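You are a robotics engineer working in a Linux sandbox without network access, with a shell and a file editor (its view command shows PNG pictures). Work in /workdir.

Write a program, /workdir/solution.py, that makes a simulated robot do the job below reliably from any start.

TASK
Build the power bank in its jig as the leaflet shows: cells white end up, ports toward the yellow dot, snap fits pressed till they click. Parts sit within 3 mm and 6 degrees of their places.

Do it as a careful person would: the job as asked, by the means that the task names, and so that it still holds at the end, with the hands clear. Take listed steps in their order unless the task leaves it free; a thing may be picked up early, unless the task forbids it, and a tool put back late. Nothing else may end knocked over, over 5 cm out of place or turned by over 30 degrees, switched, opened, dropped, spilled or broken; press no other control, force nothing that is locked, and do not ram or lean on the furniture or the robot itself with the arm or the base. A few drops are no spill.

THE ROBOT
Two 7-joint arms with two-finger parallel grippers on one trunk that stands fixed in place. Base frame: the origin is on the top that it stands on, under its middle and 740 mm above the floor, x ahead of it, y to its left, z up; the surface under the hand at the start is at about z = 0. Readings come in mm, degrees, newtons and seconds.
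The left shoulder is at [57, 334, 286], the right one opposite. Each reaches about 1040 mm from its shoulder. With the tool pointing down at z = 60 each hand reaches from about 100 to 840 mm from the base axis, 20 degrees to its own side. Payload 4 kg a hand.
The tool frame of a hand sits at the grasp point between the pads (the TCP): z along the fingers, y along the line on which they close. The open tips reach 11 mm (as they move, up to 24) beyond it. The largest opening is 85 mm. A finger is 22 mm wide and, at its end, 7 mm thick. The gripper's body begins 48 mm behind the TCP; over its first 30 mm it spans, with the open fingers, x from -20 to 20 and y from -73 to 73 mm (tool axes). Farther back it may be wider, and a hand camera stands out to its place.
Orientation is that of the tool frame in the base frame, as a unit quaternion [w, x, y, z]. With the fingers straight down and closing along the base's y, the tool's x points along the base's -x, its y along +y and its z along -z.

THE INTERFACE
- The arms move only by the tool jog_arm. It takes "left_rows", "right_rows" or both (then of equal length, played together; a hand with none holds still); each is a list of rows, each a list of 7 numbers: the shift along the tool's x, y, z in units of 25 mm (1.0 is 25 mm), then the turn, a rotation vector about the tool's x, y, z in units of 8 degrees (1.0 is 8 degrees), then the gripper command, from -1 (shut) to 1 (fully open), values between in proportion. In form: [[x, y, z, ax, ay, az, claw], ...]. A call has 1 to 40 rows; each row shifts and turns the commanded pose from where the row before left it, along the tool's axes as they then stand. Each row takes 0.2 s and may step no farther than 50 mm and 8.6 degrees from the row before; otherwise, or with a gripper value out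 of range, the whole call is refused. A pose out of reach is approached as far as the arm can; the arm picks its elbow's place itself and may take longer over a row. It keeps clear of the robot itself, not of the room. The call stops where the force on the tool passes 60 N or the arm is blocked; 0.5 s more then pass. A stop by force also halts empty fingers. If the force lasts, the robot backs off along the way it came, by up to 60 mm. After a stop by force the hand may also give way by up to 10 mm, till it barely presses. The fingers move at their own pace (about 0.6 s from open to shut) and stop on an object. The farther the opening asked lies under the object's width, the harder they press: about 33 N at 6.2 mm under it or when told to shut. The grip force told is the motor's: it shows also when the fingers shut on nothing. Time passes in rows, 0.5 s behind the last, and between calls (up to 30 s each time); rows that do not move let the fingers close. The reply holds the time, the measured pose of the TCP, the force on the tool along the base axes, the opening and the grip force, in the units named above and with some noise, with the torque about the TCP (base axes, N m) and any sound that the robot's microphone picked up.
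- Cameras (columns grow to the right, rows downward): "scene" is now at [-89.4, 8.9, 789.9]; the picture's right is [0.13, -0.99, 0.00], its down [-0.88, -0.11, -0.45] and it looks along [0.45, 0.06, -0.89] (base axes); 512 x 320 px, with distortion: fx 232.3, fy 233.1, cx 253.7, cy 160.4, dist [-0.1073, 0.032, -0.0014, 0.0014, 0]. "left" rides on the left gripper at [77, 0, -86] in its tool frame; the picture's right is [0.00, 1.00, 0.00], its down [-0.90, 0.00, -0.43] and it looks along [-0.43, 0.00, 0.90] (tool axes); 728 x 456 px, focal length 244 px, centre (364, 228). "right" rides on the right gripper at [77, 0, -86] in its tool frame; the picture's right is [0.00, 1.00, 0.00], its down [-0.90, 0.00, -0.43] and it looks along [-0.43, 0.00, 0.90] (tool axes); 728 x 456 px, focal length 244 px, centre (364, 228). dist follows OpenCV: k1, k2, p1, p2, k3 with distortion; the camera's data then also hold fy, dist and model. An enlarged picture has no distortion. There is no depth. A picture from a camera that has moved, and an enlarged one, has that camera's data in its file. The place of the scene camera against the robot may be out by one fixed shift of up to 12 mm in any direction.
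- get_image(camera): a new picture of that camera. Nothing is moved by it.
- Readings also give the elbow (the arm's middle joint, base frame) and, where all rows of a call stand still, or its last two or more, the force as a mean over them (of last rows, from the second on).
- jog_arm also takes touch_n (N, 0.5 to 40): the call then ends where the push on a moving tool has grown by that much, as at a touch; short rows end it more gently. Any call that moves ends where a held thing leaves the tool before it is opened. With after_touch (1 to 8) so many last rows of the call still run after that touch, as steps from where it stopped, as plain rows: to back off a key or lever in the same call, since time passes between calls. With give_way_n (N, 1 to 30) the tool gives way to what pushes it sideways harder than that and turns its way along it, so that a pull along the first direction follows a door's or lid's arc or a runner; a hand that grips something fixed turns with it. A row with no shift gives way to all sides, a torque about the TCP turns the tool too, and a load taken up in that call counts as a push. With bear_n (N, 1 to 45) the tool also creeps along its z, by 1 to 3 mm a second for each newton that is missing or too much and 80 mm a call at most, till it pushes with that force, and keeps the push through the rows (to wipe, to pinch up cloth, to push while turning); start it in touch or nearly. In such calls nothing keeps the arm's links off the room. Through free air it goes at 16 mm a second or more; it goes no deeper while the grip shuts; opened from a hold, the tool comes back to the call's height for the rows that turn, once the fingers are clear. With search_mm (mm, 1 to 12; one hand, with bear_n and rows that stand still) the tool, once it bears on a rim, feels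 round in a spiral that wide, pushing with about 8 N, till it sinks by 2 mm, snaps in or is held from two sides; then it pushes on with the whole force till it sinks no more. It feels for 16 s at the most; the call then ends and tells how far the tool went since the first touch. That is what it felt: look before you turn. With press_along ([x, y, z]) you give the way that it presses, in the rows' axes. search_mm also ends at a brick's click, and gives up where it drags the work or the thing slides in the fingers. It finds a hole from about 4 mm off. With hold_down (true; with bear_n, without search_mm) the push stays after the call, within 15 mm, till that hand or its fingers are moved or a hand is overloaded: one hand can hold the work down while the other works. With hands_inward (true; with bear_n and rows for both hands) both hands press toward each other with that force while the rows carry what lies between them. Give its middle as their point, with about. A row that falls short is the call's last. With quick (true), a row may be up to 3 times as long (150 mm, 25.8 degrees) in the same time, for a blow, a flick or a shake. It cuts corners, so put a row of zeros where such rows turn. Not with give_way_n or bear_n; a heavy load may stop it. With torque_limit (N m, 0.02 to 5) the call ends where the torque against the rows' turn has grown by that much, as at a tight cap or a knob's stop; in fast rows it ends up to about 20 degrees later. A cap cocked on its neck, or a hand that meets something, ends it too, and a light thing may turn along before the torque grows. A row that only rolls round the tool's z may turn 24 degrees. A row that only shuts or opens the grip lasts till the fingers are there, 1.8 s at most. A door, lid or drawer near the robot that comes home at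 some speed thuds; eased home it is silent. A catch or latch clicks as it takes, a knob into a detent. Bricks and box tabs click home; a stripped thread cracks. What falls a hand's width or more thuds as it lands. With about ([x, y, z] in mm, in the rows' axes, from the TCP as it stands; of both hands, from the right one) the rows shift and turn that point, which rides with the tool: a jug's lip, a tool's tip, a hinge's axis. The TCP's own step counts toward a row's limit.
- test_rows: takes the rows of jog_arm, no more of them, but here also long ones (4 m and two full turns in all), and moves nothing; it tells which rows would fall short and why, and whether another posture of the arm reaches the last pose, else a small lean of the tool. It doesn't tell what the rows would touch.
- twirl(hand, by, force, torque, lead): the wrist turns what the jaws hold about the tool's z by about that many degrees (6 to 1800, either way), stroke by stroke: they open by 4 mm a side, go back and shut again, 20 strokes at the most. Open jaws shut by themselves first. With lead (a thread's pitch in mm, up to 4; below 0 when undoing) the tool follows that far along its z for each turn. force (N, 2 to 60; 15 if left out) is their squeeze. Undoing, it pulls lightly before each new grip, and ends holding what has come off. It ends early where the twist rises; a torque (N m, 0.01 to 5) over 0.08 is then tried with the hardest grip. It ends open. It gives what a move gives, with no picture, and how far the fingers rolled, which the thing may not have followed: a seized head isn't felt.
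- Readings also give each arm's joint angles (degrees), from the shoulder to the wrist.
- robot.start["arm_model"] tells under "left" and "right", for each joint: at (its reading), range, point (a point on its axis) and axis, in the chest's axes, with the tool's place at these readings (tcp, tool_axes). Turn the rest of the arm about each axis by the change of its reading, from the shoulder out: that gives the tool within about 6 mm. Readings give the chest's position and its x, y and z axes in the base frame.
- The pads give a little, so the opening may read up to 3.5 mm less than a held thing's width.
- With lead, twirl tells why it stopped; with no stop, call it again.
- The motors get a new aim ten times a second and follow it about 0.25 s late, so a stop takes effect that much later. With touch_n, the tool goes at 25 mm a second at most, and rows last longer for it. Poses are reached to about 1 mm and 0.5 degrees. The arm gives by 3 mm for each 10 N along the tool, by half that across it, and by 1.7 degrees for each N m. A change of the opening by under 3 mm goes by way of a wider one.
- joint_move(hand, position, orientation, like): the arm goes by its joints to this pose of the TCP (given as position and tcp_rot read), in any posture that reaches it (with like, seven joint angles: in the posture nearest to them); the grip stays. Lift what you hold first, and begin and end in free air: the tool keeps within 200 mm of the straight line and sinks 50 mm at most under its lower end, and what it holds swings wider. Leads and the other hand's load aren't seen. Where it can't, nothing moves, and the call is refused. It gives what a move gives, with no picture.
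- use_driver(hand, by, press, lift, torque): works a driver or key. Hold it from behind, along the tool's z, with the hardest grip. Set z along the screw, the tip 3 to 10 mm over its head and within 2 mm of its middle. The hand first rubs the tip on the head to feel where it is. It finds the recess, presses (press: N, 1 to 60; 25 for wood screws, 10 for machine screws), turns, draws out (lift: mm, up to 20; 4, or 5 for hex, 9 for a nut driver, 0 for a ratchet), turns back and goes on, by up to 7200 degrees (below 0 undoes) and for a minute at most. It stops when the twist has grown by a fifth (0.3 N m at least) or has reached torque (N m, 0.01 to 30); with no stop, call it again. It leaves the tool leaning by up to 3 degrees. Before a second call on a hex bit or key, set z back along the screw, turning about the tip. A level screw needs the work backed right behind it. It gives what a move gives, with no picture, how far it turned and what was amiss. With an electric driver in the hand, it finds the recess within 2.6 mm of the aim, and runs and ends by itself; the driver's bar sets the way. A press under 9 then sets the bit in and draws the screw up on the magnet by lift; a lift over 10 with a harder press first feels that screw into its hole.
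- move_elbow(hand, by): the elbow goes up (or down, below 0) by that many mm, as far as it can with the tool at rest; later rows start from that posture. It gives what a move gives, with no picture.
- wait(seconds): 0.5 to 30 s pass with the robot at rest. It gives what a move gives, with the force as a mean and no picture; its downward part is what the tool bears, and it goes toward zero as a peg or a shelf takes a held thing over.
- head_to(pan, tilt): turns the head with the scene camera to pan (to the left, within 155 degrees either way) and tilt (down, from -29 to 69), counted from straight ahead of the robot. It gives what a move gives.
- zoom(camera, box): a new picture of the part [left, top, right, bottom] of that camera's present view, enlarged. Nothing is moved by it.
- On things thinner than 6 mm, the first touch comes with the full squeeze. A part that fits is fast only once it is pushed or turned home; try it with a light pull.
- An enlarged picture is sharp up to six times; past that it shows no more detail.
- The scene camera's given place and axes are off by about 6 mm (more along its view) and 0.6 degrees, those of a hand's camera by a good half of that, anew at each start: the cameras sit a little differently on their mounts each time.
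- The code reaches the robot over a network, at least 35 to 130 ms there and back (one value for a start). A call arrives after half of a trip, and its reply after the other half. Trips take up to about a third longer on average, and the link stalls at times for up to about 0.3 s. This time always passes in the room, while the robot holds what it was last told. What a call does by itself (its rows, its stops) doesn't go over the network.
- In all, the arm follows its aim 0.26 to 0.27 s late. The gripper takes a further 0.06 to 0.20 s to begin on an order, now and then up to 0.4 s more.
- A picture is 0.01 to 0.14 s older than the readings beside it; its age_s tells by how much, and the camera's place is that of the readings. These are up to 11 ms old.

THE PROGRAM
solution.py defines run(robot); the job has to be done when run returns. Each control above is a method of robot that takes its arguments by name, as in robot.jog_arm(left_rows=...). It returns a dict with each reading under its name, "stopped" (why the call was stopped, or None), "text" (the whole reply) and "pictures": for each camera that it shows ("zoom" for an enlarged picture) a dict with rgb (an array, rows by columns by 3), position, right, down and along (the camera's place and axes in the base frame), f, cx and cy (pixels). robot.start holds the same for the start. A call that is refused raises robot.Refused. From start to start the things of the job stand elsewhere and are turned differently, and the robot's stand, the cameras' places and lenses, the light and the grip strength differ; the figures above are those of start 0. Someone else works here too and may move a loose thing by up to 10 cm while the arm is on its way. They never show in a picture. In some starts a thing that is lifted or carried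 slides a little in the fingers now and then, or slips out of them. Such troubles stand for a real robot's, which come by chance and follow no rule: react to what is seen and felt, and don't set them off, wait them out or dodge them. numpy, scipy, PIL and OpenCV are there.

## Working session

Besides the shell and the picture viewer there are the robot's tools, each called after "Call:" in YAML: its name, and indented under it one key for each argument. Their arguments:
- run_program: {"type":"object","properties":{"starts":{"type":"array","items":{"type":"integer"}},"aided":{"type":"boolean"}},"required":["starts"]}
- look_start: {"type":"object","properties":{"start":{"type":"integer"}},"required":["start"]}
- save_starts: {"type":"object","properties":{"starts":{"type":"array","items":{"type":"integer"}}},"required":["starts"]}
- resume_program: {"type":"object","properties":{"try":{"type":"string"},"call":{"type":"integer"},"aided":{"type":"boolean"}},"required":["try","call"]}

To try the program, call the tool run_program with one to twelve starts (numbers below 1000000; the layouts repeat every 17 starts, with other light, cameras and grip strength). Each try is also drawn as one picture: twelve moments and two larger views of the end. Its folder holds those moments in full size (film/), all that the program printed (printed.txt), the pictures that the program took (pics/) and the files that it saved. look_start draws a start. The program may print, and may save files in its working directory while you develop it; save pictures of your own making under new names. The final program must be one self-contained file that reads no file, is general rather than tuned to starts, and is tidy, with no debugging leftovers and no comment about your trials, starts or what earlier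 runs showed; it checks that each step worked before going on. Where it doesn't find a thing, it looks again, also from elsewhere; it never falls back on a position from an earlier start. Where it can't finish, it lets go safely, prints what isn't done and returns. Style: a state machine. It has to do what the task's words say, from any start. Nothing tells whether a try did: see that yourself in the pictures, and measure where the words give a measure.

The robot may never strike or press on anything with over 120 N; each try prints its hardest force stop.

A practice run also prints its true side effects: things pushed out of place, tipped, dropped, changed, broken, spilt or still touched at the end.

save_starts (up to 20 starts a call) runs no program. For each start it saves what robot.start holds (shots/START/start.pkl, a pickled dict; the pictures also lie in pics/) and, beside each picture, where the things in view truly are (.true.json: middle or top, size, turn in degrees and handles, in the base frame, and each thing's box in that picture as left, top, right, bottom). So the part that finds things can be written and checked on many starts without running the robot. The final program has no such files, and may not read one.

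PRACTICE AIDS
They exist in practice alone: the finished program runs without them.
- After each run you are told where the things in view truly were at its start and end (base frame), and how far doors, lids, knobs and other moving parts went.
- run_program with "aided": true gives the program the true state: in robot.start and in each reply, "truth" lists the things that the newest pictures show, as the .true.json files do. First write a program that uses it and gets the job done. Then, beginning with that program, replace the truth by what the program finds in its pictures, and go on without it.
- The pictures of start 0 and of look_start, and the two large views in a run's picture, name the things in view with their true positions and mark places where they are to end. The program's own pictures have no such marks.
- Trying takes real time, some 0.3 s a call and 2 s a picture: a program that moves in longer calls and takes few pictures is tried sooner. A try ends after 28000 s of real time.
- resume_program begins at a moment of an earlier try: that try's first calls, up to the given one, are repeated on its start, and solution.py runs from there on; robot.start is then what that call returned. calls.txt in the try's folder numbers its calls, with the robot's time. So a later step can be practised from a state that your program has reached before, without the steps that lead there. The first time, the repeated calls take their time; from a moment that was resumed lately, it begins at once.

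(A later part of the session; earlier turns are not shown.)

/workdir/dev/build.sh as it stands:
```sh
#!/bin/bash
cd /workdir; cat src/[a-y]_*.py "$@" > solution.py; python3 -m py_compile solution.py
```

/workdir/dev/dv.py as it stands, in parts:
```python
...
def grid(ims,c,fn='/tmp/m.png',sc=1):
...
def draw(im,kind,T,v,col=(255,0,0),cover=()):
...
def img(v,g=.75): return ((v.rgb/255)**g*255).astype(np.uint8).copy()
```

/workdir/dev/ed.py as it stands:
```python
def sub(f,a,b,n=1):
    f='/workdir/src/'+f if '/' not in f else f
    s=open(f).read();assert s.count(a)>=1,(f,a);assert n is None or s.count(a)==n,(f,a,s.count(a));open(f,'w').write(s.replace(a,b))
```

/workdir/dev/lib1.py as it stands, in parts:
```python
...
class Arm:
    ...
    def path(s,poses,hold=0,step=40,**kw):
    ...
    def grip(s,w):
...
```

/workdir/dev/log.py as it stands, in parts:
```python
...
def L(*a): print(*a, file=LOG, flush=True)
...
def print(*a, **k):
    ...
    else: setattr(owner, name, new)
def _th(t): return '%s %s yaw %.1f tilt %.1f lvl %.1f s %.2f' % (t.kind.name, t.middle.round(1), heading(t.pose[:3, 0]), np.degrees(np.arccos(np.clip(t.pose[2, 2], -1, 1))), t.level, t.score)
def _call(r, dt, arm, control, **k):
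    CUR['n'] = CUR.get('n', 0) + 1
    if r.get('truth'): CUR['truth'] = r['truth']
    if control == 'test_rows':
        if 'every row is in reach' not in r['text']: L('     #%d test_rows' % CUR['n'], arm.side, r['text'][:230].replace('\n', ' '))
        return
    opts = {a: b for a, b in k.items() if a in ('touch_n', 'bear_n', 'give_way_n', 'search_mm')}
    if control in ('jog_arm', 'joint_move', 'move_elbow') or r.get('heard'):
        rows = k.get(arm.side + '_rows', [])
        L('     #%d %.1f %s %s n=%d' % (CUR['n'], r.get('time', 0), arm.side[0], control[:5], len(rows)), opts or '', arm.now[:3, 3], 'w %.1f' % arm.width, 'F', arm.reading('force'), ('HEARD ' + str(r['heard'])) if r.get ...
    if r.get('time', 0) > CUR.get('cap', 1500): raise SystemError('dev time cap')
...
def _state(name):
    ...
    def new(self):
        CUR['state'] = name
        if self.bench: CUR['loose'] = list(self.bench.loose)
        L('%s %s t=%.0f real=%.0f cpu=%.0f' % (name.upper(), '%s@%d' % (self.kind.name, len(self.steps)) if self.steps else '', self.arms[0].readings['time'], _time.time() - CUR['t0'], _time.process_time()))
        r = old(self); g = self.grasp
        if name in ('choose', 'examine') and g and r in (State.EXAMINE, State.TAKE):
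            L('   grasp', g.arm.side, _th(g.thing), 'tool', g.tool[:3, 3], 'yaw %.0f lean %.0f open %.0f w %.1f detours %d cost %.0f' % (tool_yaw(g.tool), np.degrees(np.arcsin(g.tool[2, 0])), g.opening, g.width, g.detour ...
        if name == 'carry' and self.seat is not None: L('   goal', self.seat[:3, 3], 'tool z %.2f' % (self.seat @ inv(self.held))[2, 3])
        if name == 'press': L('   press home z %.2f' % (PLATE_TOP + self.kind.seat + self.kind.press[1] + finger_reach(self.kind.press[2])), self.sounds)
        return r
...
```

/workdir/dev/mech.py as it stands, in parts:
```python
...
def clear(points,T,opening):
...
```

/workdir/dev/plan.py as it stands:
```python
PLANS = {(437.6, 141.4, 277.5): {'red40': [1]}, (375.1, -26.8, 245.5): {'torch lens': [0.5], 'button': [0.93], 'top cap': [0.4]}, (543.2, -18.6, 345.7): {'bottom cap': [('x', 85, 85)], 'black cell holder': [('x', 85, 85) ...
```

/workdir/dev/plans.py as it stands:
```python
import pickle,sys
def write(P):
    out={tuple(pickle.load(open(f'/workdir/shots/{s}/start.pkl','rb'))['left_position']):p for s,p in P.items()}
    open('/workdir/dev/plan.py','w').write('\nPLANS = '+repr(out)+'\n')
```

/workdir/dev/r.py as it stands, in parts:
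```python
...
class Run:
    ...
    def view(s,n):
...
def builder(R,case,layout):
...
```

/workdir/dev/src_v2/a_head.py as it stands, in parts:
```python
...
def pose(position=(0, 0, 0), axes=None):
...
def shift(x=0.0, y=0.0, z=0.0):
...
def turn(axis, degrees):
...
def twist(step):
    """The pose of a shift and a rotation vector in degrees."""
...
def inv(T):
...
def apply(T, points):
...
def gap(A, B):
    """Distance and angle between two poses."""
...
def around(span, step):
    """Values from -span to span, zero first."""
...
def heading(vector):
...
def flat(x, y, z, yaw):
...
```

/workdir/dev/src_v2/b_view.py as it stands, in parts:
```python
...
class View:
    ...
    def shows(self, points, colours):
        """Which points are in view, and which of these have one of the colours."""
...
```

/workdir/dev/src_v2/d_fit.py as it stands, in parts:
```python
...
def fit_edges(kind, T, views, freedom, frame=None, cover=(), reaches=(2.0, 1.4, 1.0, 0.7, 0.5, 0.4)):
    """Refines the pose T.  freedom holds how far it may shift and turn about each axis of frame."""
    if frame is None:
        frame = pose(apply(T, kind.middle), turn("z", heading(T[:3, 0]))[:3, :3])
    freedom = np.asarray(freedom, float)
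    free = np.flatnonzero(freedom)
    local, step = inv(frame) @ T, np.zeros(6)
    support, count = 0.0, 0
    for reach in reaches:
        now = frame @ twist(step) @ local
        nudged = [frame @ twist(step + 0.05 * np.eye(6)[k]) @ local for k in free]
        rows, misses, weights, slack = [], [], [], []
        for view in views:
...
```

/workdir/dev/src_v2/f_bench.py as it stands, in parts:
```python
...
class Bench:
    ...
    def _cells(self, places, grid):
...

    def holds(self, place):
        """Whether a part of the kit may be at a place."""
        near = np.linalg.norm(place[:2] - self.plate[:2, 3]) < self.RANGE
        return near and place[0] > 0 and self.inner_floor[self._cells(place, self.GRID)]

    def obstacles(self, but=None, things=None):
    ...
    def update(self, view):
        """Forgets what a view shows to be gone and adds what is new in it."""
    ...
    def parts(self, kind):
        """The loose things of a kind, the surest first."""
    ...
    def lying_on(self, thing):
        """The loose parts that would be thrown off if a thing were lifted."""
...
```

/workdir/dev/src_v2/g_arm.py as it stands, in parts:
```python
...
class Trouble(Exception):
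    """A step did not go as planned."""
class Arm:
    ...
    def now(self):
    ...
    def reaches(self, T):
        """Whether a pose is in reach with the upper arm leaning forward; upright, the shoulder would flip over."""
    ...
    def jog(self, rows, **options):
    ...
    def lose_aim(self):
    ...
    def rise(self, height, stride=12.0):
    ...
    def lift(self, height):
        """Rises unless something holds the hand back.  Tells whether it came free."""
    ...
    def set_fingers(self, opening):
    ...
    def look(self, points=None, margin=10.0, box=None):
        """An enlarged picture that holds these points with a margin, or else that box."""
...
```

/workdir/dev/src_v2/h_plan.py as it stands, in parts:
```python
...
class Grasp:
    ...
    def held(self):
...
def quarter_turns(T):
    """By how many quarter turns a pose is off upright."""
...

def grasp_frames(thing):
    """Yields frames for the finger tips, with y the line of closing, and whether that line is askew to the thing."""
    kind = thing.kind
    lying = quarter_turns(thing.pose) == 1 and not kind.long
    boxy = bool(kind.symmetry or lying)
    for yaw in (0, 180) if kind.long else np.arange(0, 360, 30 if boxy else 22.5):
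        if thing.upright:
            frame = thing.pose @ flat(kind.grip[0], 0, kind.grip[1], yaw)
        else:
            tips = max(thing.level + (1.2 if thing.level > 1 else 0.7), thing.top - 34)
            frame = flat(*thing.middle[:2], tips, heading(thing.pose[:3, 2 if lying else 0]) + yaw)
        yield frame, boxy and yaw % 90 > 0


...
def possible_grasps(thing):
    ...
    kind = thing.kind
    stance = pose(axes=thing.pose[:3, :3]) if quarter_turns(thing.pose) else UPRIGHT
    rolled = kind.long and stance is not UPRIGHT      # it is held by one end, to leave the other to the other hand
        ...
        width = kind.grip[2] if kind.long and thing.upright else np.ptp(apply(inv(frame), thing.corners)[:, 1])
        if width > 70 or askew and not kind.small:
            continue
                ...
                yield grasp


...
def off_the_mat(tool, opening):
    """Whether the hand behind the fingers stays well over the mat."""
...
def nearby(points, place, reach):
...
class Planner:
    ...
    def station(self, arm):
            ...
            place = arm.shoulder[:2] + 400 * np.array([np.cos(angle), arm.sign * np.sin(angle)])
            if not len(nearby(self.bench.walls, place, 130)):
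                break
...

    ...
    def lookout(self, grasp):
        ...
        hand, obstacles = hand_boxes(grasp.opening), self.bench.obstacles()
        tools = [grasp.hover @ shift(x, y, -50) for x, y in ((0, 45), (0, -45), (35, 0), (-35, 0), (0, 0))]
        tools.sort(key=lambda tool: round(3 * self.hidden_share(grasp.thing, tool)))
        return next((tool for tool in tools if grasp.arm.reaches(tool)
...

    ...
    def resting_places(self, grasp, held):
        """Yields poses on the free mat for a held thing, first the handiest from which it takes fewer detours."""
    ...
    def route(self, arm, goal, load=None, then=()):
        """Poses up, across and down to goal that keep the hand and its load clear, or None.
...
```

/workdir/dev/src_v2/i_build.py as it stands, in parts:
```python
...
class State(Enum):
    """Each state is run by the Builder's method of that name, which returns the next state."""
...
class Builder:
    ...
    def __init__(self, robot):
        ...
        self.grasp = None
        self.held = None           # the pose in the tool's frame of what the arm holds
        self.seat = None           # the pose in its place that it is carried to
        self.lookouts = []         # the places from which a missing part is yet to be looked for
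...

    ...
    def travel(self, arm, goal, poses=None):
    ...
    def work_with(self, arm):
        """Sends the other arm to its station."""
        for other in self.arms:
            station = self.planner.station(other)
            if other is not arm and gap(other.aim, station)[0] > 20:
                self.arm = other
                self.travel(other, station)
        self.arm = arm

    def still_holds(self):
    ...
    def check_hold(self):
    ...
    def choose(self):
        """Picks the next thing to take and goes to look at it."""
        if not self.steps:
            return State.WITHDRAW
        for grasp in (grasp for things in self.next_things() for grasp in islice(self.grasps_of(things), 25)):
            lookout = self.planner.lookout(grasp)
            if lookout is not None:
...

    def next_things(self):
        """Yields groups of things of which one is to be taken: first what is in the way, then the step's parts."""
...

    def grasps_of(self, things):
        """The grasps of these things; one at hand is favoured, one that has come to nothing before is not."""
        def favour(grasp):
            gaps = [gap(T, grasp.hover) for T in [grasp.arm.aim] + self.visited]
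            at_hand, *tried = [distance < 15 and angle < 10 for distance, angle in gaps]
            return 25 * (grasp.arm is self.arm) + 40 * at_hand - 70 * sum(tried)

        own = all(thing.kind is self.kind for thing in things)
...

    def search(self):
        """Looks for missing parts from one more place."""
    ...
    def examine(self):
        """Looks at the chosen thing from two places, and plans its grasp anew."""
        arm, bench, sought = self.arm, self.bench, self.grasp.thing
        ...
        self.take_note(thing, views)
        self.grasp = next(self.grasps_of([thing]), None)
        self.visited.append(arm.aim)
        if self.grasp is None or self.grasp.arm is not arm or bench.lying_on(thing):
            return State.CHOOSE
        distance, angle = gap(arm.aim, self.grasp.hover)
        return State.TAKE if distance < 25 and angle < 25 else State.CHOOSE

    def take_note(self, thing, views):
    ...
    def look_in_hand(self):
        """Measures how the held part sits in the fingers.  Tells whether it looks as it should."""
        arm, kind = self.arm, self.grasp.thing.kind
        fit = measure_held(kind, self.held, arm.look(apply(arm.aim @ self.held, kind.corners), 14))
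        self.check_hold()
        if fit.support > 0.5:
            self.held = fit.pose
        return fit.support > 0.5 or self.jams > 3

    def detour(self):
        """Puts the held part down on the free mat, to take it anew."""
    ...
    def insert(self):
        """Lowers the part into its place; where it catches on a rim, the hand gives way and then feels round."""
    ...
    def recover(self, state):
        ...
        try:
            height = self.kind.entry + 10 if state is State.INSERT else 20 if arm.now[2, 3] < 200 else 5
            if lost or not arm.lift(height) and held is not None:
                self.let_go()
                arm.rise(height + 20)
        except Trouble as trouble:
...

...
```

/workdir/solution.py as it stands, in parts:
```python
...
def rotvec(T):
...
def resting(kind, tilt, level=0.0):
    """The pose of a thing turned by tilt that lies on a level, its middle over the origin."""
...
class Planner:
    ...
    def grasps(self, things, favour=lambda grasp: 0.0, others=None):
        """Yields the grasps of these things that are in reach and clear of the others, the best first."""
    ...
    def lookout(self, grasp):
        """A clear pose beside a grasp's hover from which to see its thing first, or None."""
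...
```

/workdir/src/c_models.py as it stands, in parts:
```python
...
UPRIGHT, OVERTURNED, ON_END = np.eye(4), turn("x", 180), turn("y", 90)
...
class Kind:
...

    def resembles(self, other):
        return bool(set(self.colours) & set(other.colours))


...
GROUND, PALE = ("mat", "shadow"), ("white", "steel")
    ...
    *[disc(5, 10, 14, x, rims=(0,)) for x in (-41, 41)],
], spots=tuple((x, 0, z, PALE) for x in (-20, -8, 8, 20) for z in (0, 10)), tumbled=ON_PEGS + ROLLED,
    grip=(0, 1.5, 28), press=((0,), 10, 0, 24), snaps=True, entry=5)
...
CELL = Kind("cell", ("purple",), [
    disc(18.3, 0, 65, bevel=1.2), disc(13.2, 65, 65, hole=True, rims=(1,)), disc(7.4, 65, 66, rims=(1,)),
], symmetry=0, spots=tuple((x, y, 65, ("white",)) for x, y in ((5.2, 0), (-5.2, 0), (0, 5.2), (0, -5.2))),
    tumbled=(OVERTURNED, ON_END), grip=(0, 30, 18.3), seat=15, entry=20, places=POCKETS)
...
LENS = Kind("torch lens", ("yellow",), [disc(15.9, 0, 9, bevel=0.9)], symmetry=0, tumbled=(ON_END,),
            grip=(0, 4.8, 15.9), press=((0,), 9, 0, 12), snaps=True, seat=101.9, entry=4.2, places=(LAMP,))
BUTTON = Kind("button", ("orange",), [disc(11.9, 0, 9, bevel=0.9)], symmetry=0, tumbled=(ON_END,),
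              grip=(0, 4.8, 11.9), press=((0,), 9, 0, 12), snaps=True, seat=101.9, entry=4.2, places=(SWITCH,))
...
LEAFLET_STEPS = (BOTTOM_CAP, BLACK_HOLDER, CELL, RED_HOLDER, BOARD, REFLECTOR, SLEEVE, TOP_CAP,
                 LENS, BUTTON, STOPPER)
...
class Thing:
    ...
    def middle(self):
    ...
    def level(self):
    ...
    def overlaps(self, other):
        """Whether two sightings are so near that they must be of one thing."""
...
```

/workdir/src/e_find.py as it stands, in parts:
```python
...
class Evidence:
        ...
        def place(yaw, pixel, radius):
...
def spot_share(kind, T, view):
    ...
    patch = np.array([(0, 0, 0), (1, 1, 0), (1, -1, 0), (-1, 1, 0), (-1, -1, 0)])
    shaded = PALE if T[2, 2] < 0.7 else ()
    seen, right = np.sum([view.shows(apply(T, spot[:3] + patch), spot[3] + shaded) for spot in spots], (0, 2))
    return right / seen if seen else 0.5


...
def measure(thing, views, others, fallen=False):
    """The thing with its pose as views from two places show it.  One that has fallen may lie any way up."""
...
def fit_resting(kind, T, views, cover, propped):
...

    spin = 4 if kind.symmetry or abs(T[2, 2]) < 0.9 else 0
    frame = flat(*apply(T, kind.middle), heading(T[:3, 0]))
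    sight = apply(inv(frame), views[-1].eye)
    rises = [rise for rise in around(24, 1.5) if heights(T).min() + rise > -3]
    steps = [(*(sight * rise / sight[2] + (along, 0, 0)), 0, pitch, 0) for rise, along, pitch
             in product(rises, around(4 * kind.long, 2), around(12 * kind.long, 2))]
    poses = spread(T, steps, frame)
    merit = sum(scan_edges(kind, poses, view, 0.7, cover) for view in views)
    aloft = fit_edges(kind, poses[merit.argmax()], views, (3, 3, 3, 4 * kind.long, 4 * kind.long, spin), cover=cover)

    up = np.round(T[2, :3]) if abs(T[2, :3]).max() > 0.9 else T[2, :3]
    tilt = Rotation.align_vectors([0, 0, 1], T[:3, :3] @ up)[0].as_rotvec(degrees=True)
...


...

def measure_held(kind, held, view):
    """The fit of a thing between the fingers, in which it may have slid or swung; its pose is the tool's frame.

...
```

```bash
cd /workdir; cat > dev/fix.py <<'E'
from ed import sub
sub('c_models.py','(x, 0, z, PALE) for x in','(x, 0, z, ("white",)) for x in')
sub('e_find.py','''    shaded = PALE if T[2, 2] < 0.7 else ()
    seen, right = np.sum([view.shows(apply(T, spot[:3] + patch), spot[3] + shaded) for spot in spots], (0, 2))
''','''    shaded = {("white",): PALE} if T[2, 2] < 0.7 else {}
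    seen, right = np.sum([view.shows(apply(T, place + patch), shaded.get(colours, colours))
                          for *place, colours in spots], (0, 2))
''')
sub('c_models.py','''    def resembles(self, other):
''','''    def lengthwise(self, T):
        """The direction along which a thing of this kind lies at pose T."""
        return T[:3, 0 if self.long or abs(T[2, 2]) > 0.7 else 2]

    def resembles(self, other):
''')
sub('d_fit.py','''        frame = pose(apply(T, kind.middle), turn("z", heading(T[:3, 0]))[:3, :3])
''','''        frame = flat(*apply(T, kind.middle), heading(kind.lengthwise(T)))
''')
sub('e_find.py','''    frame = flat(*apply(T, kind.middle), heading(T[:3, 0]))
''','''    slope = 12 if kind.long else 24 if kind is CELL and spin else 0
    frame = flat(*apply(T, kind.middle), heading(kind.lengthwise(T)))
''')
sub('e_find.py','''             in product(rises, around(4 * kind.long, 2), around(12 * kind.long, 2))]''','''             in product(rises, around(min(slope, 4), 2), around(slope, 2))]''')
sub('e_find.py','(3, 3, 3, 4 * kind.long, 4 * kind.long, spin)','(3, 3, 3, 4 * kind.long, slope / 3, spin)')
sub('e_find.py','if abs(T[2, :3]).max() > 0.9 else','if abs(T[2, :3]).max() > 0.95 else')
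sub('e_find.py','''def measure_held(kind, held, view):''','''def squared(kind, held):
    """The poses into which the fingers may roll a long thing that they took aslant."""
    roll = np.degrees(np.arctan2(held[1, 2], held[1, 1])) % 90
    return [held @ shift(*kind.middle) @ turn("x", by) @ shift(*-kind.middle)
            for by in (roll, roll - 90) if 5 < abs(by) < 50]


def measure_held(kind, held, view):''')

# planning
sub('h_plan.py','''def grasp_frames(thing):
    """Yields frames for the finger tips, with y the line of closing, and whether that line is askew to the thing."""
    kind = thing.kind
    lying = quarter_turns(thing.pose) == 1 and not kind.long
    boxy = bool(kind.symmetry or lying)
    for yaw in (0, 180) if kind.long else np.arange(0, 360, 30 if boxy else 22.5):
        if thing.upright:
            frame = thing.pose @ flat(kind.grip[0], 0, kind.grip[1], yaw)
        else:
            tips = max(thing.level + (1.2 if thing.level > 1 else 0.7), thing.top - 34)
            frame = flat(*thing.middle[:2], tips, heading(thing.pose[:3, 2 if lying else 0]) + yaw)
        yield frame, boxy and yaw % 90 > 0
''','''def lie_of(thing):
    """A frame in a thing's middle with x along the thing and y level."""
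    along = thing.kind.lengthwise(thing.pose)
    return flat(*thing.middle, heading(along)) @ turn("y", -np.degrees(np.arcsin(along[2])))


def grasp_frames(thing):
    """Yields frames for the finger tips, with y the line of closing, and whether that line is askew to the thing."""
    kind = thing.kind
    base = thing.pose @ shift(kind.grip[0], 0, kind.grip[1])
    if not thing.upright:
        heights = apply(inv(lie_of(thing)), thing.corners)[:, 2]
        base = lie_of(thing) @ shift(z=max(heights.min() + (1.2 if thing.level > 1 else 0.7), heights.max() - 34))
    boxy = bool(kind.symmetry or quarter_turns(thing.pose) == 1)
    for yaw in (0, 180) if kind.long else np.arange(0, 360, 30 if boxy else 22.5):
        yield base @ turn("z", yaw), boxy and yaw % 90 > 0
''')
sub('h_plan.py','stance = pose(axes=thing.pose[:3, :3]) if quarter_turns(thing.pose) else UPRIGHT','stance = pose(axes=(inv(lie_of(thing)) @ thing.pose)[:3, :3]) if quarter_turns(thing.pose) else UPRIGHT')
sub('h_plan.py','if width > 70 or askew and not kind.small:','if width > 40 or askew and not kind.small:')
sub('h_plan.py','''            if not len(nearby(self.bench.walls, place, 130)):''','''            if self.bench.has_floor(place) and not len(nearby(self.bench.walls, place, 130)):''')
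sub('f_bench.py','''    def holds(self, place):
        """Whether a part of the kit may be at a place."""
        near = np.linalg.norm(place[:2] - self.plate[:2, 3]) < self.RANGE
        return near and place[0] > 0 and self.inner_floor[self._cells(place, self.GRID)]
''','''    def has_floor(self, place):
        return place[0] > 0 and self.inner_floor[self._cells(place, self.GRID)]

    def holds(self, place):
        """Whether a part of the kit may be at a place."""
        return self.has_floor(place) and np.linalg.norm(place[:2] - self.plate[:2, 3]) < self.RANGE
''')
sub('h_plan.py','''        tools = [grasp.hover @ shift(x, y, -50) for x, y in ((0, 45), (0, -45), (35, 0), (-35, 0), (0, 0))]
''','''        tools = [grasp.hover @ shift(x, y, z) for z in (-50, -10) for x, y in ((0, 45), (0, -45), (35, 0), (-35, 0))]
        tools.append(grasp.hover @ shift(z=-50))
''')

# the job
sub('i_build.py','''        self.held = None           # the pose in the tool's frame of what the arm holds
''','''        self.measured = None       # the thing that the arm has just examined
        self.held = None           # the pose in the tool's frame of what the arm holds
''')
sub('i_build.py','''        """Sends the other arm to its station."""
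        for other in self.arms:
            station = self.planner.station(other)
            if other is not arm and gap(other.aim, station)[0] > 20:
                self.arm = other
                self.travel(other, station)
        self.arm = arm
''','''        """Sends the other arm to its station, or else up."""
        for other in self.arms:
            station = self.planner.station(other)
            if other is not arm and gap(other.aim, station)[0] > 20:
                self.arm, poses = other, self.route(other, station)
                if poses:
                    self.travel(other, station, poses)
                elif other.aim[2, 3] < 230:
                    other.lift(240 - other.aim[2, 3])
        self.arm = arm
''')
sub('i_build.py','''        """Picks the next thing to take and goes to look at it."""
        if not self.steps:
            return State.WITHDRAW
        for grasp in (grasp for things in self.next_things() for grasp in islice(self.grasps_of(things), 25)):
            lookout''','''        """Picks the next thing to take, and goes to look at it unless it has just been examined from there."""
        if not self.steps:
            return State.WITHDRAW
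        measured, self.measured = self.measured, None
        for grasp in (grasp for things in self.next_things() for grasp in islice(self.grasps_of(things, measured), 25)):
            if grasp.thing is measured and grasp.arm is self.arm and max(gap(self.arm.aim, grasp.hover)) < 25:
                self.grasp = grasp
                return State.TAKE
            lookout''')
sub('i_build.py','''    def grasps_of(self, things):
        """The grasps of these things; one at hand is favoured, one that has come to nothing before is not."""
        def favour(grasp):
            gaps = [gap(T, grasp.hover) for T in [grasp.arm.aim] + self.visited]
            at_hand, *tried = [distance < 15 and angle < 10 for distance, angle in gaps]
            return 25 * (grasp.arm is self.arm) + 40 * at_hand - 70 * sum(tried)
''','''    def grasps_of(self, things, measured):
        """The grasps of these things; one at hand is favoured, one that has come to nothing before is not."""
        def favour(grasp):
            gaps = [gap(T, grasp.hover) for T in [grasp.arm.aim] + self.visited]
            at_hand, *tried = [distance < 15 and angle < 10 for distance, angle in gaps]
            return 25 * (grasp.arm is self.arm) + 110 * (at_hand and grasp.thing is measured) - 70 * sum(tried)
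''')
sub('i_build.py','''"""Looks at the chosen thing from two places, and plans its grasp anew."""''','''"""Measures the chosen thing from two places."""''')
sub('i_build.py','''        self.grasp = next(self.grasps_of([thing]), None)
        self.visited.append(arm.aim)
        if self.grasp is None or self.grasp.arm is not arm or bench.lying_on(thing):
            return State.CHOOSE
        distance, angle = gap(arm.aim, self.grasp.hover)
        return State.TAKE if distance < 25 and angle < 25 else State.CHOOSE
''','''        self.measured = thing
        self.visited.append(arm.aim)
        return State.CHOOSE
''')
sub('i_build.py','''        fit = measure_held(kind, self.held, arm.look(apply(arm.aim @ self.held, kind.corners), 14))
        self.check_hold()
        if fit.support > 0.5:
            self.held = fit.pose
        return fit.support > 0.5 or self.jams > 3
''','''        view = arm.look(apply(arm.aim @ self.held, kind.corners), 14)
        self.check_hold()
        guesses = [self.held, *squared(kind, self.held)] if kind.long else [self.held]
        fit = max((measure_held(kind, held, view) for held in guesses), key=attrgetter("support"))
        if fit.support > 0.6:
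            self.held = fit.pose
        return fit.support > 0.6 or self.jams > 3
''')
sub('i_build.py','''            height = self.kind.entry + 10 if state is State.INSERT else 20 if arm.now[2, 3] < 200 else 5
            if lost or not arm.lift(height) and held is not None:
''','''            height = self.kind.entry + 10 if state is State.INSERT else 20
            stuck = not lost and (state is State.INSERT or arm.now[2, 3] < 200) and not arm.lift(height)
            if lost or stuck and held is not None:
''')
E
(cd dev; python3 fix.py); cat > dev/x.py <<'E'
from r import *
import time
def th(t): return '%s %s yaw %.1f tilt %.1f lvl %.1f s %.2f' % (t.kind.name, t.middle.round(1), heading(t.kind.lengthwise(t.pose)), np.degrees(np.arccos(np.clip(t.pose[2, 2], -1, 1))), t.level, t.score)
for run,cases in (('021_start50',(8,11,14,19,22,27,32,35,38,41,46,49,51)),('021_start44',(22,31,34,42,44,46))):
    R=Run(run);log=open(f'/workdir/runs/{run}/log.txt').read()
    for c in cases:
        C=R.C[c];t0=time.time();r=measure(things(C[2])[0],[R.view(n) for n in C[1]],things(C[3]),C[5])
        print(c,th(r),'%.1fs'%(time.time()-t0),re.search(r'measure case %d .*(TRUE.*)'%c,log)[1])
E
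timeout 550 python3 dev/x.py
```

```text
8 bottom cap [394.8  33.7  35.4] yaw 55.0 tilt 89.5 lvl 7.6 s 0.23 9.3s TRUE [321.0, 34.0, 13.0] yaw 136.0 tilt 171
11 bottom cap [320.3  35.   11.4] yaw 136.3 tilt 170.7 lvl 0.0 s 0.84 6.7s TRUE [321.0, 34.0, 13.0] yaw 136.0 tilt 171
14 bottom cap [321.   34.3  11.6] yaw 136.4 tilt 171.1 lvl 0.0 s 0.85 5.7s TRUE [321.0, 34.0, 13.0] yaw 136.0 tilt 171
19 bottom cap [ 540.  -276.     7.4] yaw 30.1 tilt 159.0 lvl 0.0 s 0.79 5.5s TRUE [540.0, -275.0, 7.0] yaw 30.0 tilt 180
22 bottom cap [515.5 474.2   7. ] yaw 0.3 tilt 0.0 lvl 0.0 s 0.86 5.5s TRUE [515.0, 474.0, 7.0] yaw 0.0 tilt 0
27 bottom cap [487.5 382.4   7. ] yaw 173.2 tilt 180.0 lvl 0.0 s 0.80 5.1s TRUE [487.0, 382.0, 7.0] yaw -7.0 tilt 159
32 bottom cap [487.  382.3   7.4] yaw 173.2 tilt 159.0 lvl 0.0 s 0.78 4.9s TRUE [487.0, 382.0, 7.0] yaw -7.0 tilt 159
35 bottom cap [588.  349.9   7.4] yaw 120.4 tilt 159.0 lvl 0.0 s 0.85 5.1s TRUE [588.0, 350.0, 7.0] yaw -59.0 tilt 159
38 bottom cap [440.7 524.7   7. ] yaw -0.3 tilt 180.0 lvl 0.0 s 0.80 7.0s TRUE [441.0, 526.0, 7.0] yaw 180.0 tilt 159
41 bottom cap [487.9 553.8   7.4] yaw 0.6 tilt 159.0 lvl 0.0 s 0.79 6.7s TRUE [488.0, 555.0, 7.0] yaw -179.0 tilt 180
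46 bottom cap [460.  524.5   7. ] yaw -0.4 tilt 180.0 lvl 0.0 s 0.75 5.8s TRUE [460.0, 524.0, 7.0] yaw 179.0 tilt 180
49 bottom cap [377.7  29.2  18.1] yaw 90.1 tilt 171.8 lvl 10.6 s 0.89 7.1s TRUE [378.0, 29.0, 19.0] yaw 90.0 tilt 180
51 bottom cap [378.5  29.3  17. ] yaw 90.1 tilt 179.9 lvl 10.0 s 0.79 7.9s TRUE [378.0, 29.0, 19.0] yaw 90.0 tilt 180
22 cell [409.6 -37.4   9.1] yaw 157.9 tilt 90.0 lvl 0.0 s 0.57 2.0s TRUE [411.0, -35.0, 19.0] yaw -119.0 tilt 69
31 cell [414.2 -35.6  17.8] yaw 167.0 tilt 97.8 lvl 4.4 s 0.52 2.3s TRUE [411.0, -35.0, 19.0] yaw -119.0 tilt 69
34 cell [337.2  70.4   9.1] yaw 76.8 tilt 90.0 lvl 0.0 s 0.71 2.7s TRUE [337.0, 70.0, 9.0] yaw -14.0 tilt 90
42 cell [364.2 -16.1   9.1] yaw 20.2 tilt 90.0 lvl 0.0 s 0.70 3.1s TRUE [364.0, -16.0, 9.0] yaw 110.0 tilt 90
44 cell [390.2  23.7   9.1] yaw 110.6 tilt 90.0 lvl 0.0 s 0.81 3.2s TRUE [390.0, 24.0, 9.0] yaw -160.0 tilt 90
46 cell [340.8   0.6  33. ] yaw 0.0 tilt 0.0 lvl 0.0 s 0.94 2.4s TRUE [341.0, 0.0, 33.0] yaw 39.0 tilt 0
```

```bash
cd /workdir; cat > dev/x.py <<'E'
from r import *
R=Run('021_start44');ims=[]
for c in (22,31,34):
    C=R.C[c];V=[R.view(n) for n in C[1]];r=measure(things(C[2])[0],V,things(C[3]),C[5])
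    ims+=[draw(img(v),CELL,r.pose,v) for v in V]
grid(ims,2)
E
timeout 550 python3 dev/x.py
```

```text
(no output)
```

View /tmp/m.png

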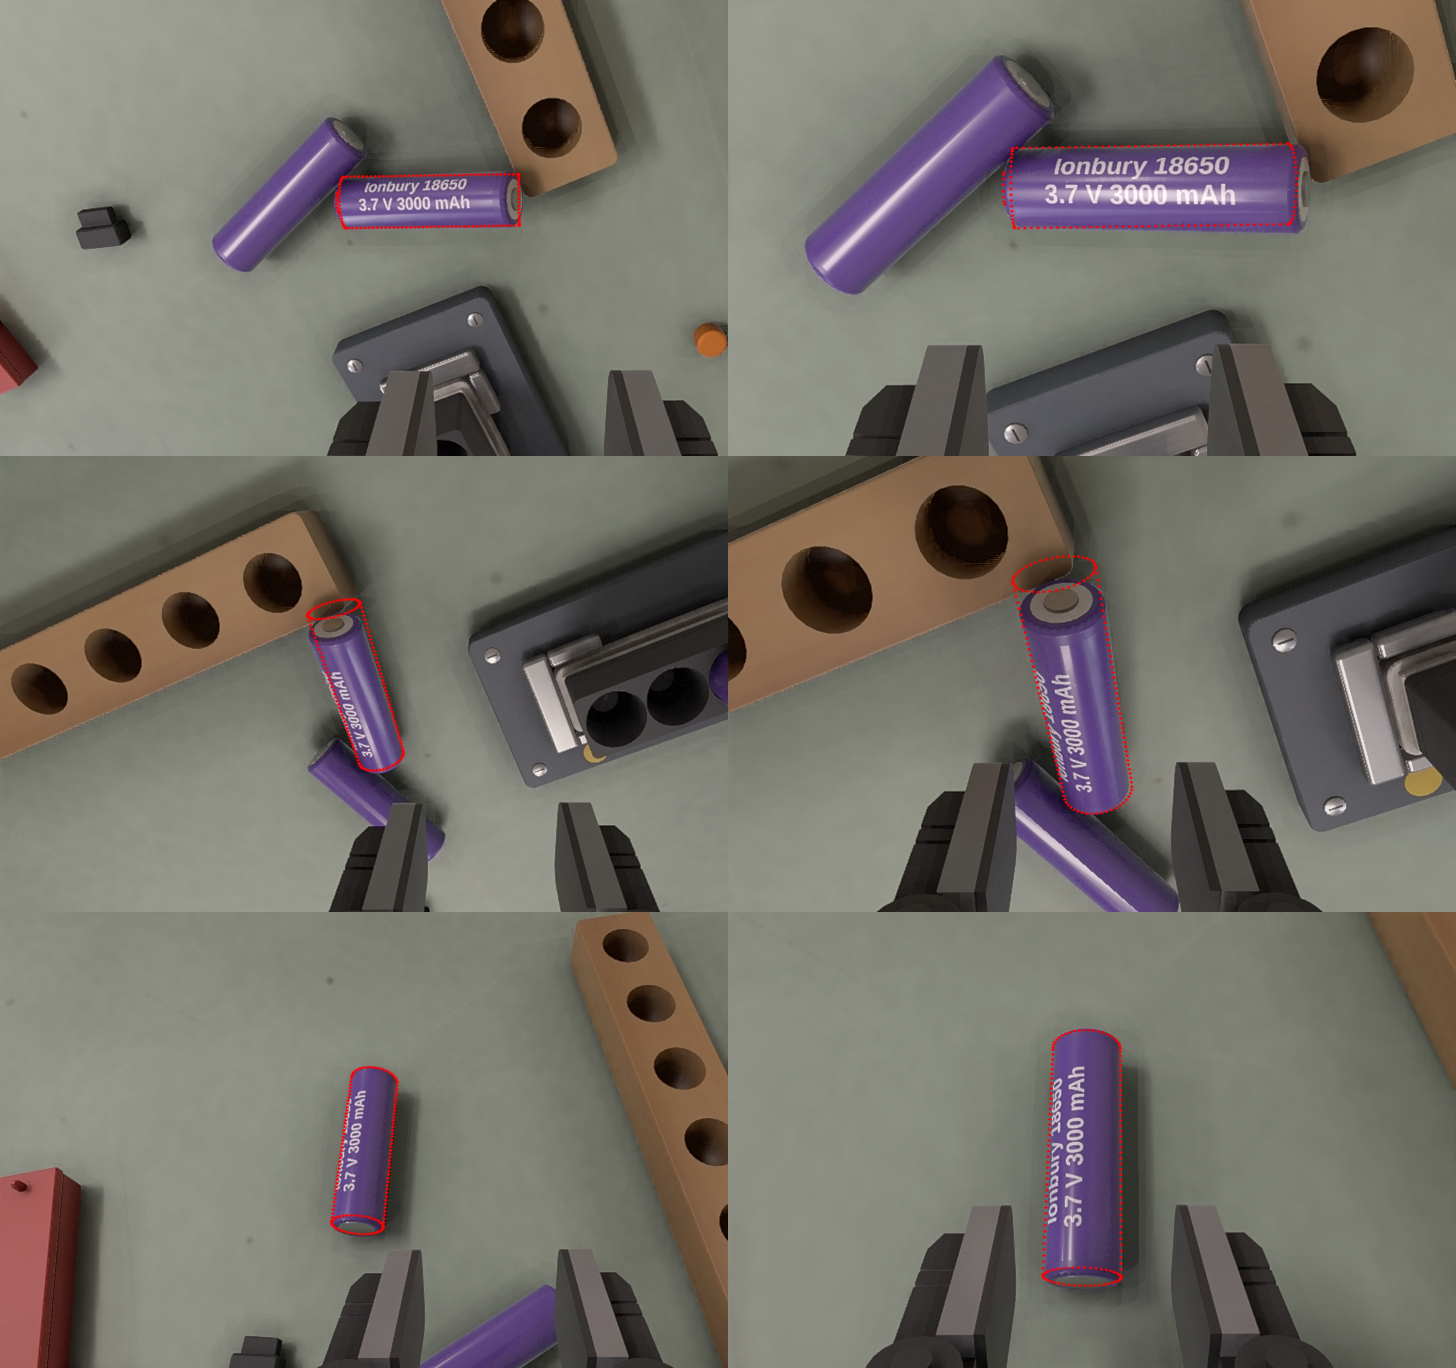

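```bash
cd /workdir; cat > dev/drop.py <<'E'

PLAN = {}; EX = []; H = {'flip': None, 'target': None}
KINDS = {k.name: k for k in LEAFLET_STEPS}
def prepare(robot):
    PLAN.update({k: list(v) for k, v in PLANS.get(tuple(robot.start['left_position']), {}).items()}); CUR['cap'] = PLAN.pop('cap', [1900])[0]
    EX.extend(PLAN.pop('exercise', [])); H['ex'] = bool(EX); H['rng'] = np.random.default_rng(int(abs(robot.start['left_position'][0]) * 10))
    L('PLAN', PLAN, EX)
def _flip(t): return Thing(t.kind, t.pose @ shift(*t.kind.middle) @ turn('x', 180) @ shift(*-t.kind.middle), t.score, t.examined)
_m = measure
def measure(thing, views, others, fallen=False):
    b = H['b']; k = thing.kind
    if k is b.kind and CUR['state'] == 'examine' and PLAN.get(k.name, [0])[:1] == ['flip'] and thing.overlaps(b.grasp.thing):
        PLAN[k.name].pop(0); H['flip'] = k; H['others'] = [t.middle for t in b.bench.parts(k) if t.score > .7]; L('DEV FLIP', k.name)
    if H['flip'] is not k or not thing.overlaps(b.grasp.thing): return _m(thing, views, others, fallen)
    if k in (LENS, BUTTON):
        r = _m(thing, views, others, fallen); return _flip(r) if r.upright else r
    return _flip(_m(_flip(thing) if thing.examined else thing, views, others, fallen))
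_init = Builder.__init__
def _init2(self, robot):
    _init(self, robot); H['b'] = self
    if EX: self.steps = [KINDS[n] for n, _ in EX]; PLAN[EX[0][0]] = [EX[0][1]]; L('EXERCISE', EX[0])
Builder.__init__ = _init2
_next = Builder.next_things
def _next2(self):
    for things in _next(self):
        if H.get('others') and things and things[0].kind is self.kind and len(self.kind.places) > 1:
            things = [t for t in things if not t.upright and self.kind is CELL or all(np.linalg.norm(t.middle[:2] - p[:2]) > 12 for p in H['others'])]
        yield things
Builder.next_things = _next2
_detour = Builder.detour
def _detour2(self):
    r = _detour(self)
    if H['flip'] is self.grasp.thing.kind and self.bench.loose[-1].upright:
        self.bench.fallen.add(H['flip']); H['flip'] = None; self.budget = 100; self.visited = []; L('DEV FLIPPED')
    return r
Builder.detour = _detour2
def _next_exercise(self, word):
    L('EXERCISE', word, EX.pop(0), 't=%.0f' % self.arms[0].readings['time']); self.steps.pop(0); H['others'] = H['flip'] = None
    self.bench.fallen.clear(); self.bench.rejected.clear(); self.budget, self.jams, self.lookouts, self.visited = 100, 0, [], []
    if EX: PLAN.clear(); PLAN[EX[0][0]] = [EX[0][1]]; L('EXERCISE', EX[0])
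_choose = Builder.choose
def _choose2(self):
    if H['ex'] and EX and self.budget < 55: _next_exercise(self, 'FAILED')
    return _choose(self)
Builder.choose = _choose2
_advance = Builder.advance
def _advance2(self): H['others'] = None; return _advance(self)
Builder.advance = _advance2
_carry = Builder.carry
def _carry2(self):
    arm, kind, rng = self.arm, self.grasp.thing.kind, H['rng']
    mode = (PLAN.get(kind.name) or [None])[0]
    if kind is not self.kind or self.grasp.detours or H['flip']: return _carry(self)
    if isinstance(mode, tuple):
        PLAN[kind.name].pop(0); height, deg = mode; self.seat = None; self.check_hold()
        for n, place in enumerate(islice(self.planner.resting_places(replace(self.grasp, detours=2), self.held), 60)):
            a = rng.uniform(0, 6.28) if not kind.long else rng.choice([0, np.pi]) + rng.uniform(-.3, .3); d = deg * (1 - n / 70)
            tool = place @ inv(self.held) @ twist([0, 0, 0, d * np.cos(a), d * np.sin(a), 0]); tool[2, 3] += height
            way = arm.reaches(tool) and off_the_mat(tool, 40) and self.route(arm, tool)
            if way: break
        else: L('DEV no drop pose'); return State.CARRY
        L('DEV DROP', kind.name, mode, 'deg %.0f' % d); H['others'] = [t.middle for t in self.bench.parts(kind) if t.score > .7]
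        _travel(self, arm, tool, way); arm.jog([[0] * 6 + [float(np.clip((self.grasp.width + 20) / 42.5 - 1, -1, 1))]] * 4)
        arm.opening = self.grasp.width + 20; arm.rise(25); arm.set_fingers(0)
        raise Trouble('DEV drop')
    if not H['ex']: return _carry(self)
    self.check_hold(); arm.rise(30); self.look_in_hand(); self.grasp.detours = 1
    r = self.detour(); _next_exercise(self, 'DONE'); return r
Builder.carry = _carry2
_travel = Builder.travel
def _drop_travel(self, arm, goal, poses=None):
    if CUR['state'] != 'carry' or self.held is None or not PLAN.get(self.grasp.thing.kind.name) or H['flip']: return _travel(self, arm, goal, poses)
    kind = self.grasp.thing.kind; mode = PLAN[kind.name].pop(0)
    if not isinstance(mode, float): return _travel(self, arm, goal, poses)
    L('DEV DROP', kind.name, mode); wide = float(np.clip((self.grasp.width + 14) / 42.5 - 1, -1, 1))
    rows = arm.rows(poses); k = int(mode * len(rows))
    arm.jog((rows[:k] + [r[:6] + [wide] for r in rows[k:k + 2]] + [[0] * 6 + [wide]] * 3)[:40])
    arm.lose_aim(); arm.opening = self.grasp.width + 14; arm.rise(25); arm.set_fingers(0)
    raise Trouble('DEV drop')
Builder.travel = _drop_travel
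E
python3 - <<'E'
import sys;sys.path.insert(0,'/workdir/dev')
from ed import sub
sub('/workdir/dev/log.py',"t.middle.round(1), heading(t.pose[:3, 0])","t.middle.round(1), heading(t.kind.lengthwise(t.pose))")
sub('/workdir/dev/log.py',"if name in ('choose', 'examine') and g","if name == 'choose' and g")
sub('/workdir/dev/log.py',"if r.get('truth'): CUR['truth'] = r['truth']","if r.get('truth'): CUR['truth'] = r['truth']")
E
cat > dev/mk.py <<'E'
from plans import write
C,S,R,Le,Bu,T,Bo,Re,Bl,Bc='cell','dust stopper','torch reflector','torch lens','button','top cap','charge board','red cell holder','black cell holder','bottom cap'
write({
53:{Le:['flip'],C:[None,0.9]},
61:{Bu:['flip'],Re:[0.8]},
54:{R:['flip'],T:[0.8],S:[0.85]},
51:{'cap':[2100],'exercise':[(C,'flip'),(T,'flip'),(S,(110,40)),(Re,(90,45)),(R,(110,50)),(Bo,(100,45)),(C,(60,30)),(Bl,(50,45)),(Le,(110,60)),(Bc,(40,45)),(S,(60,60)),(Bu,(100,60))]},
52:{'cap':[2100],'exercise':[(S,'flip'),(Re,'flip'),(C,(70,30)),(Bo,'flip'),(R,(60,60)),(T,(110,45)),(Bu,(60,60)),(Bl,'flip'),(C,(90,20)),(Le,(60,60)),(Bc,'flip'),(S,(110,30))]},
55:{'cap':[2100],'exercise':[(Bl,(60,50)),(R,'flip'),(C,(80,40)),(T,(110,50)),(S,(90,50)),(Bo,(110,55)),(C,'flip'),(Re,(100,55)),(Le,(110,45)),(R,(110,30)),(Bc,(60,55)),(Bu,(110,45))]},
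56:{'cap':[2100],'exercise':[(Bo,(110,60)),(S,(40,60)),(Bc,(50,55)),(C,(50,20)),(Re,(60,60)),(R,(90,45)),(T,'flip'),(C,'flip'),(Bl,(90,60)),(S,(120,20)),(Le,(30,60)),(Bu,(30,60))]},
62:{'cap':[2100],'exercise':[(C,(90,40)),(T,(60,60)),(R,(40,60)),(Re,(110,30)),(S,(110,60)),(Bo,(60,60)),(Bc,'flip'),(C,(40,50)),(Bl,(70,55)),(R,(120,20)),(Le,(90,60)),(Bu,(90,60))]},
})
E
```

```text
(no output)
```

Call:
save_starts:
  starts: [51,52,53,54,55,56,61,62]

```text
shots/51: start.pkl, pics/000_scene.true.json, pics/000_right.true.json, pics/000_left.true.json
shots/52: start.pkl, pics/000_scene.true.json, pics/000_right.true.json, pics/000_left.true.json
shots/53: start.pkl, pics/000_scene.true.json, pics/000_right.true.json, pics/000_left.true.json
shots/54: start.pkl, pics/000_scene.true.json, pics/000_right.true.json, pics/000_left.true.json
shots/55: start.pkl, pics/000_scene.true.json, pics/000_right.true.json, pics/000_left.true.json
shots/56: start.pkl, pics/000_scene.true.json, pics/000_right.true.json, pics/000_left.true.json
shots/61: start.pkl, pics/000_scene.true.json, pics/000_right.true.json, pics/000_left.true.json
shots/62: start.pkl, pics/000_scene.true.json, pics/000_right.true.json, pics/000_left.true.json
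```

```bash
cd /workdir; (cd dev; python3 mk.py); dev/build.sh dev/log.py dev/drop.py dev/plan.py; python3 -m pyflakes solution.py 2>/dev/null | head; cat > dev/x.py <<'E'
from r import *
import time
R=Run('021_start49')
n=[i for i,c in enumerate(R.C) if c[0]=='update'][3]
b=builder(R,n,49);B=b.bench
for k in LEAFLET_STEPS:
  for tilt in k.tumbled:
    out=[]
    for yaw in (10,100,190,280):
        t=Thing(k,flat(300,-330,0,yaw)@resting(k,tilt),examined=True)
        g=next((g for g in b.planner.grasps([t]) if b.planner.lookout(g) is not None),None)
        out.append('-' if g is None else '%s d%d w%.0f l%.0f q%d'%(g.arm.side[0],g.detours,g.width,np.degrees(np.arcsin(g.tool[2,0])),quarter_turns(g.stance)))
    print(k.name,rotvec(tilt),out)
E
timeout 550 python3 dev/x.py
```

```text
bottom cap [159.   0.   0.] ['r d3 w29 l-0 q2', 'r d3 w29 l15 q2', 'r d3 w29 l-0 q2', 'r d3 w29 l15 q2']
bottom cap [-159.   -0.   -0.] ['r d3 w29 l-0 q2', 'r d3 w29 l15 q2', 'r d3 w29 l-0 q2', 'r d3 w29 l15 q2']
bottom cap [180.   0.   0.] ['r d3 w28 l-0 q2', 'r d3 w28 l15 q2', 'r d3 w28 l-0 q2', 'r d3 w28 l15 q2']
bottom cap [90.  0.  0.] ['r d2 w14 l-0 q1', 'r d2 w14 l15 q1', 'r d2 w14 l-0 q1', 'r d2 w14 l15 q1']
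bottom cap [-90.  -0.  -0.] ['r d2 w14 l-0 q1', 'r d2 w14 l15 q1', 'r d2 w14 l-0 q1', 'r d2 w14 l15 q1']
black cell holder [180.   0.   0.] ['r d3 w23 l-0 q2', 'r d3 w23 l15 q2', 'r d3 w23 l-0 q2', 'r d3 w23 l15 q2']
black cell holder [90.  0.  0.] ['r d2 w25 l-0 q1', 'r d2 w25 l15 q1', 'r d2 w25 l-0 q1', 'r d2 w25 l15 q1']
black cell holder [-90.  -0.  -0.] ['r d2 w25 l-0 q1', 'r d2 w25 l15 q1', 'r d2 w25 l-0 q1', 'r d2 w25 l15 q1']
cell [180.   0.   0.] ['r d2 w18 l50 q1', 'r d2 w18 l50 q1', 'r d2 w18 l50 q1', 'r d2 w18 l50 q1']
cell [ 0. 90.  0.] ['l d2 w18 l-15 q1', 'r d1 w18 l50 q0', 'l d2 w18 l-15 q1', 'r d2 w18 l15 q1']
red cell holder [159.   0.   0.] ['r d3 w26 l-0 q2', 'r d3 w26 l15 q2', 'r d3 w26 l-0 q2', 'r d3 w26 l15 q2']
red cell holder [-159.   -0.   -0.] ['r d3 w26 l-0 q2', 'r d3 w26 l15 q2', 'r d3 w26 l-0 q2', 'r d3 w26 l15 q2']
red cell holder [180.   0.   0.] ['r d3 w23 l-0 q2', 'r d3 w23 l15 q2', 'r d3 w23 l-0 q2', 'r d3 w23 l15 q2']
red cell holder [90.  0.  0.] ['r d2 w18 l-0 q1', 'r d2 w19 l15 q1', 'r d2 w18 l-0 q1', 'r d2 w19 l15 q1']
red cell holder [-90.  -0.  -0.] ['r d2 w19 l-0 q1', 'r d2 w19 l15 q1', 'r d2 w19 l-0 q1', 'r d2 w19 l15 q1']
charge board [132.   0.   0.] ['r d2 w19 l-0 q1', 'r d2 w19 l15 q1', 'r d2 w19 l-0 q1', 'r d2 w19 l15 q1']
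charge board [-132.   -0.   -0.] ['r d2 w19 l-0 q1', 'r d2 w19 l15 q1', 'r d2 w19 l-0 q1', 'r d2 w19 l15 q1']
torch reflector [180.   0.   0.] ['r d2 w15 l50 q1', 'r d2 w15 l50 q1', 'r d2 w15 l50 q1', 'r d2 w15 l50 q1']
torch reflector [ 0. 90.  0.] ['r d2 w11 l15 q1', 'r d1 w15 l50 q0', 'r d2 w11 l15 q1', 'r d2 w15 l15 q1']
sleeve [90.  0.  0.] ['-', '-', '-', '-']
top cap [180.   0.   0.] ['r d3 w28 l-0 q2', 'r d3 w28 l15 q2', 'r d3 w28 l-0 q2', 'r d3 w28 l15 q2']
top cap [90.  0.  0.] ['r d2 w10 l-0 q1', 'r d2 w10 l15 q1', 'r d2 w10 l-0 q1', 'r d2 w10 l15 q1']
top cap [-90.  -0.  -0.] ['r d2 w10 l-0 q1', 'r d2 w10 l15 q1', 'r d2 w10 l-0 q1', 'r d2 w10 l15 q1']
torch lens [ 0. 90.  0.] ['r d2 w9 l15 q1', 'r d1 w16 l50 q0', 'r d2 w9 l15 q1', 'r d2 w16 l15 q1']
button [ 0. 90.  0.] ['r d2 w9 l15 q1', 'r d1 w12 l50 q0', 'r d2 w9 l15 q1', 'r d2 w12 l15 q1']
dust stopper [180.   0.   0.] ['r d2 w16 l50 q1', 'r d2 w9 l50 q1', 'r d2 w16 l50 q1', 'r d2 w9 l50 q1']
dust stopper [90.  0.  0.] ['r d2 w16 l15 q1', 'r d2 w14 l15 q1', 'r d1 w16 l50 q0', 'r d2 w14 l15 q1']
dust stopper [ 0. 90.  0.] ['r d2 w14 l15 q1', 'r d1 w9 l50 q0', 'r d2 w14 l15 q1', 'r d2 w9 l15 q1']
```

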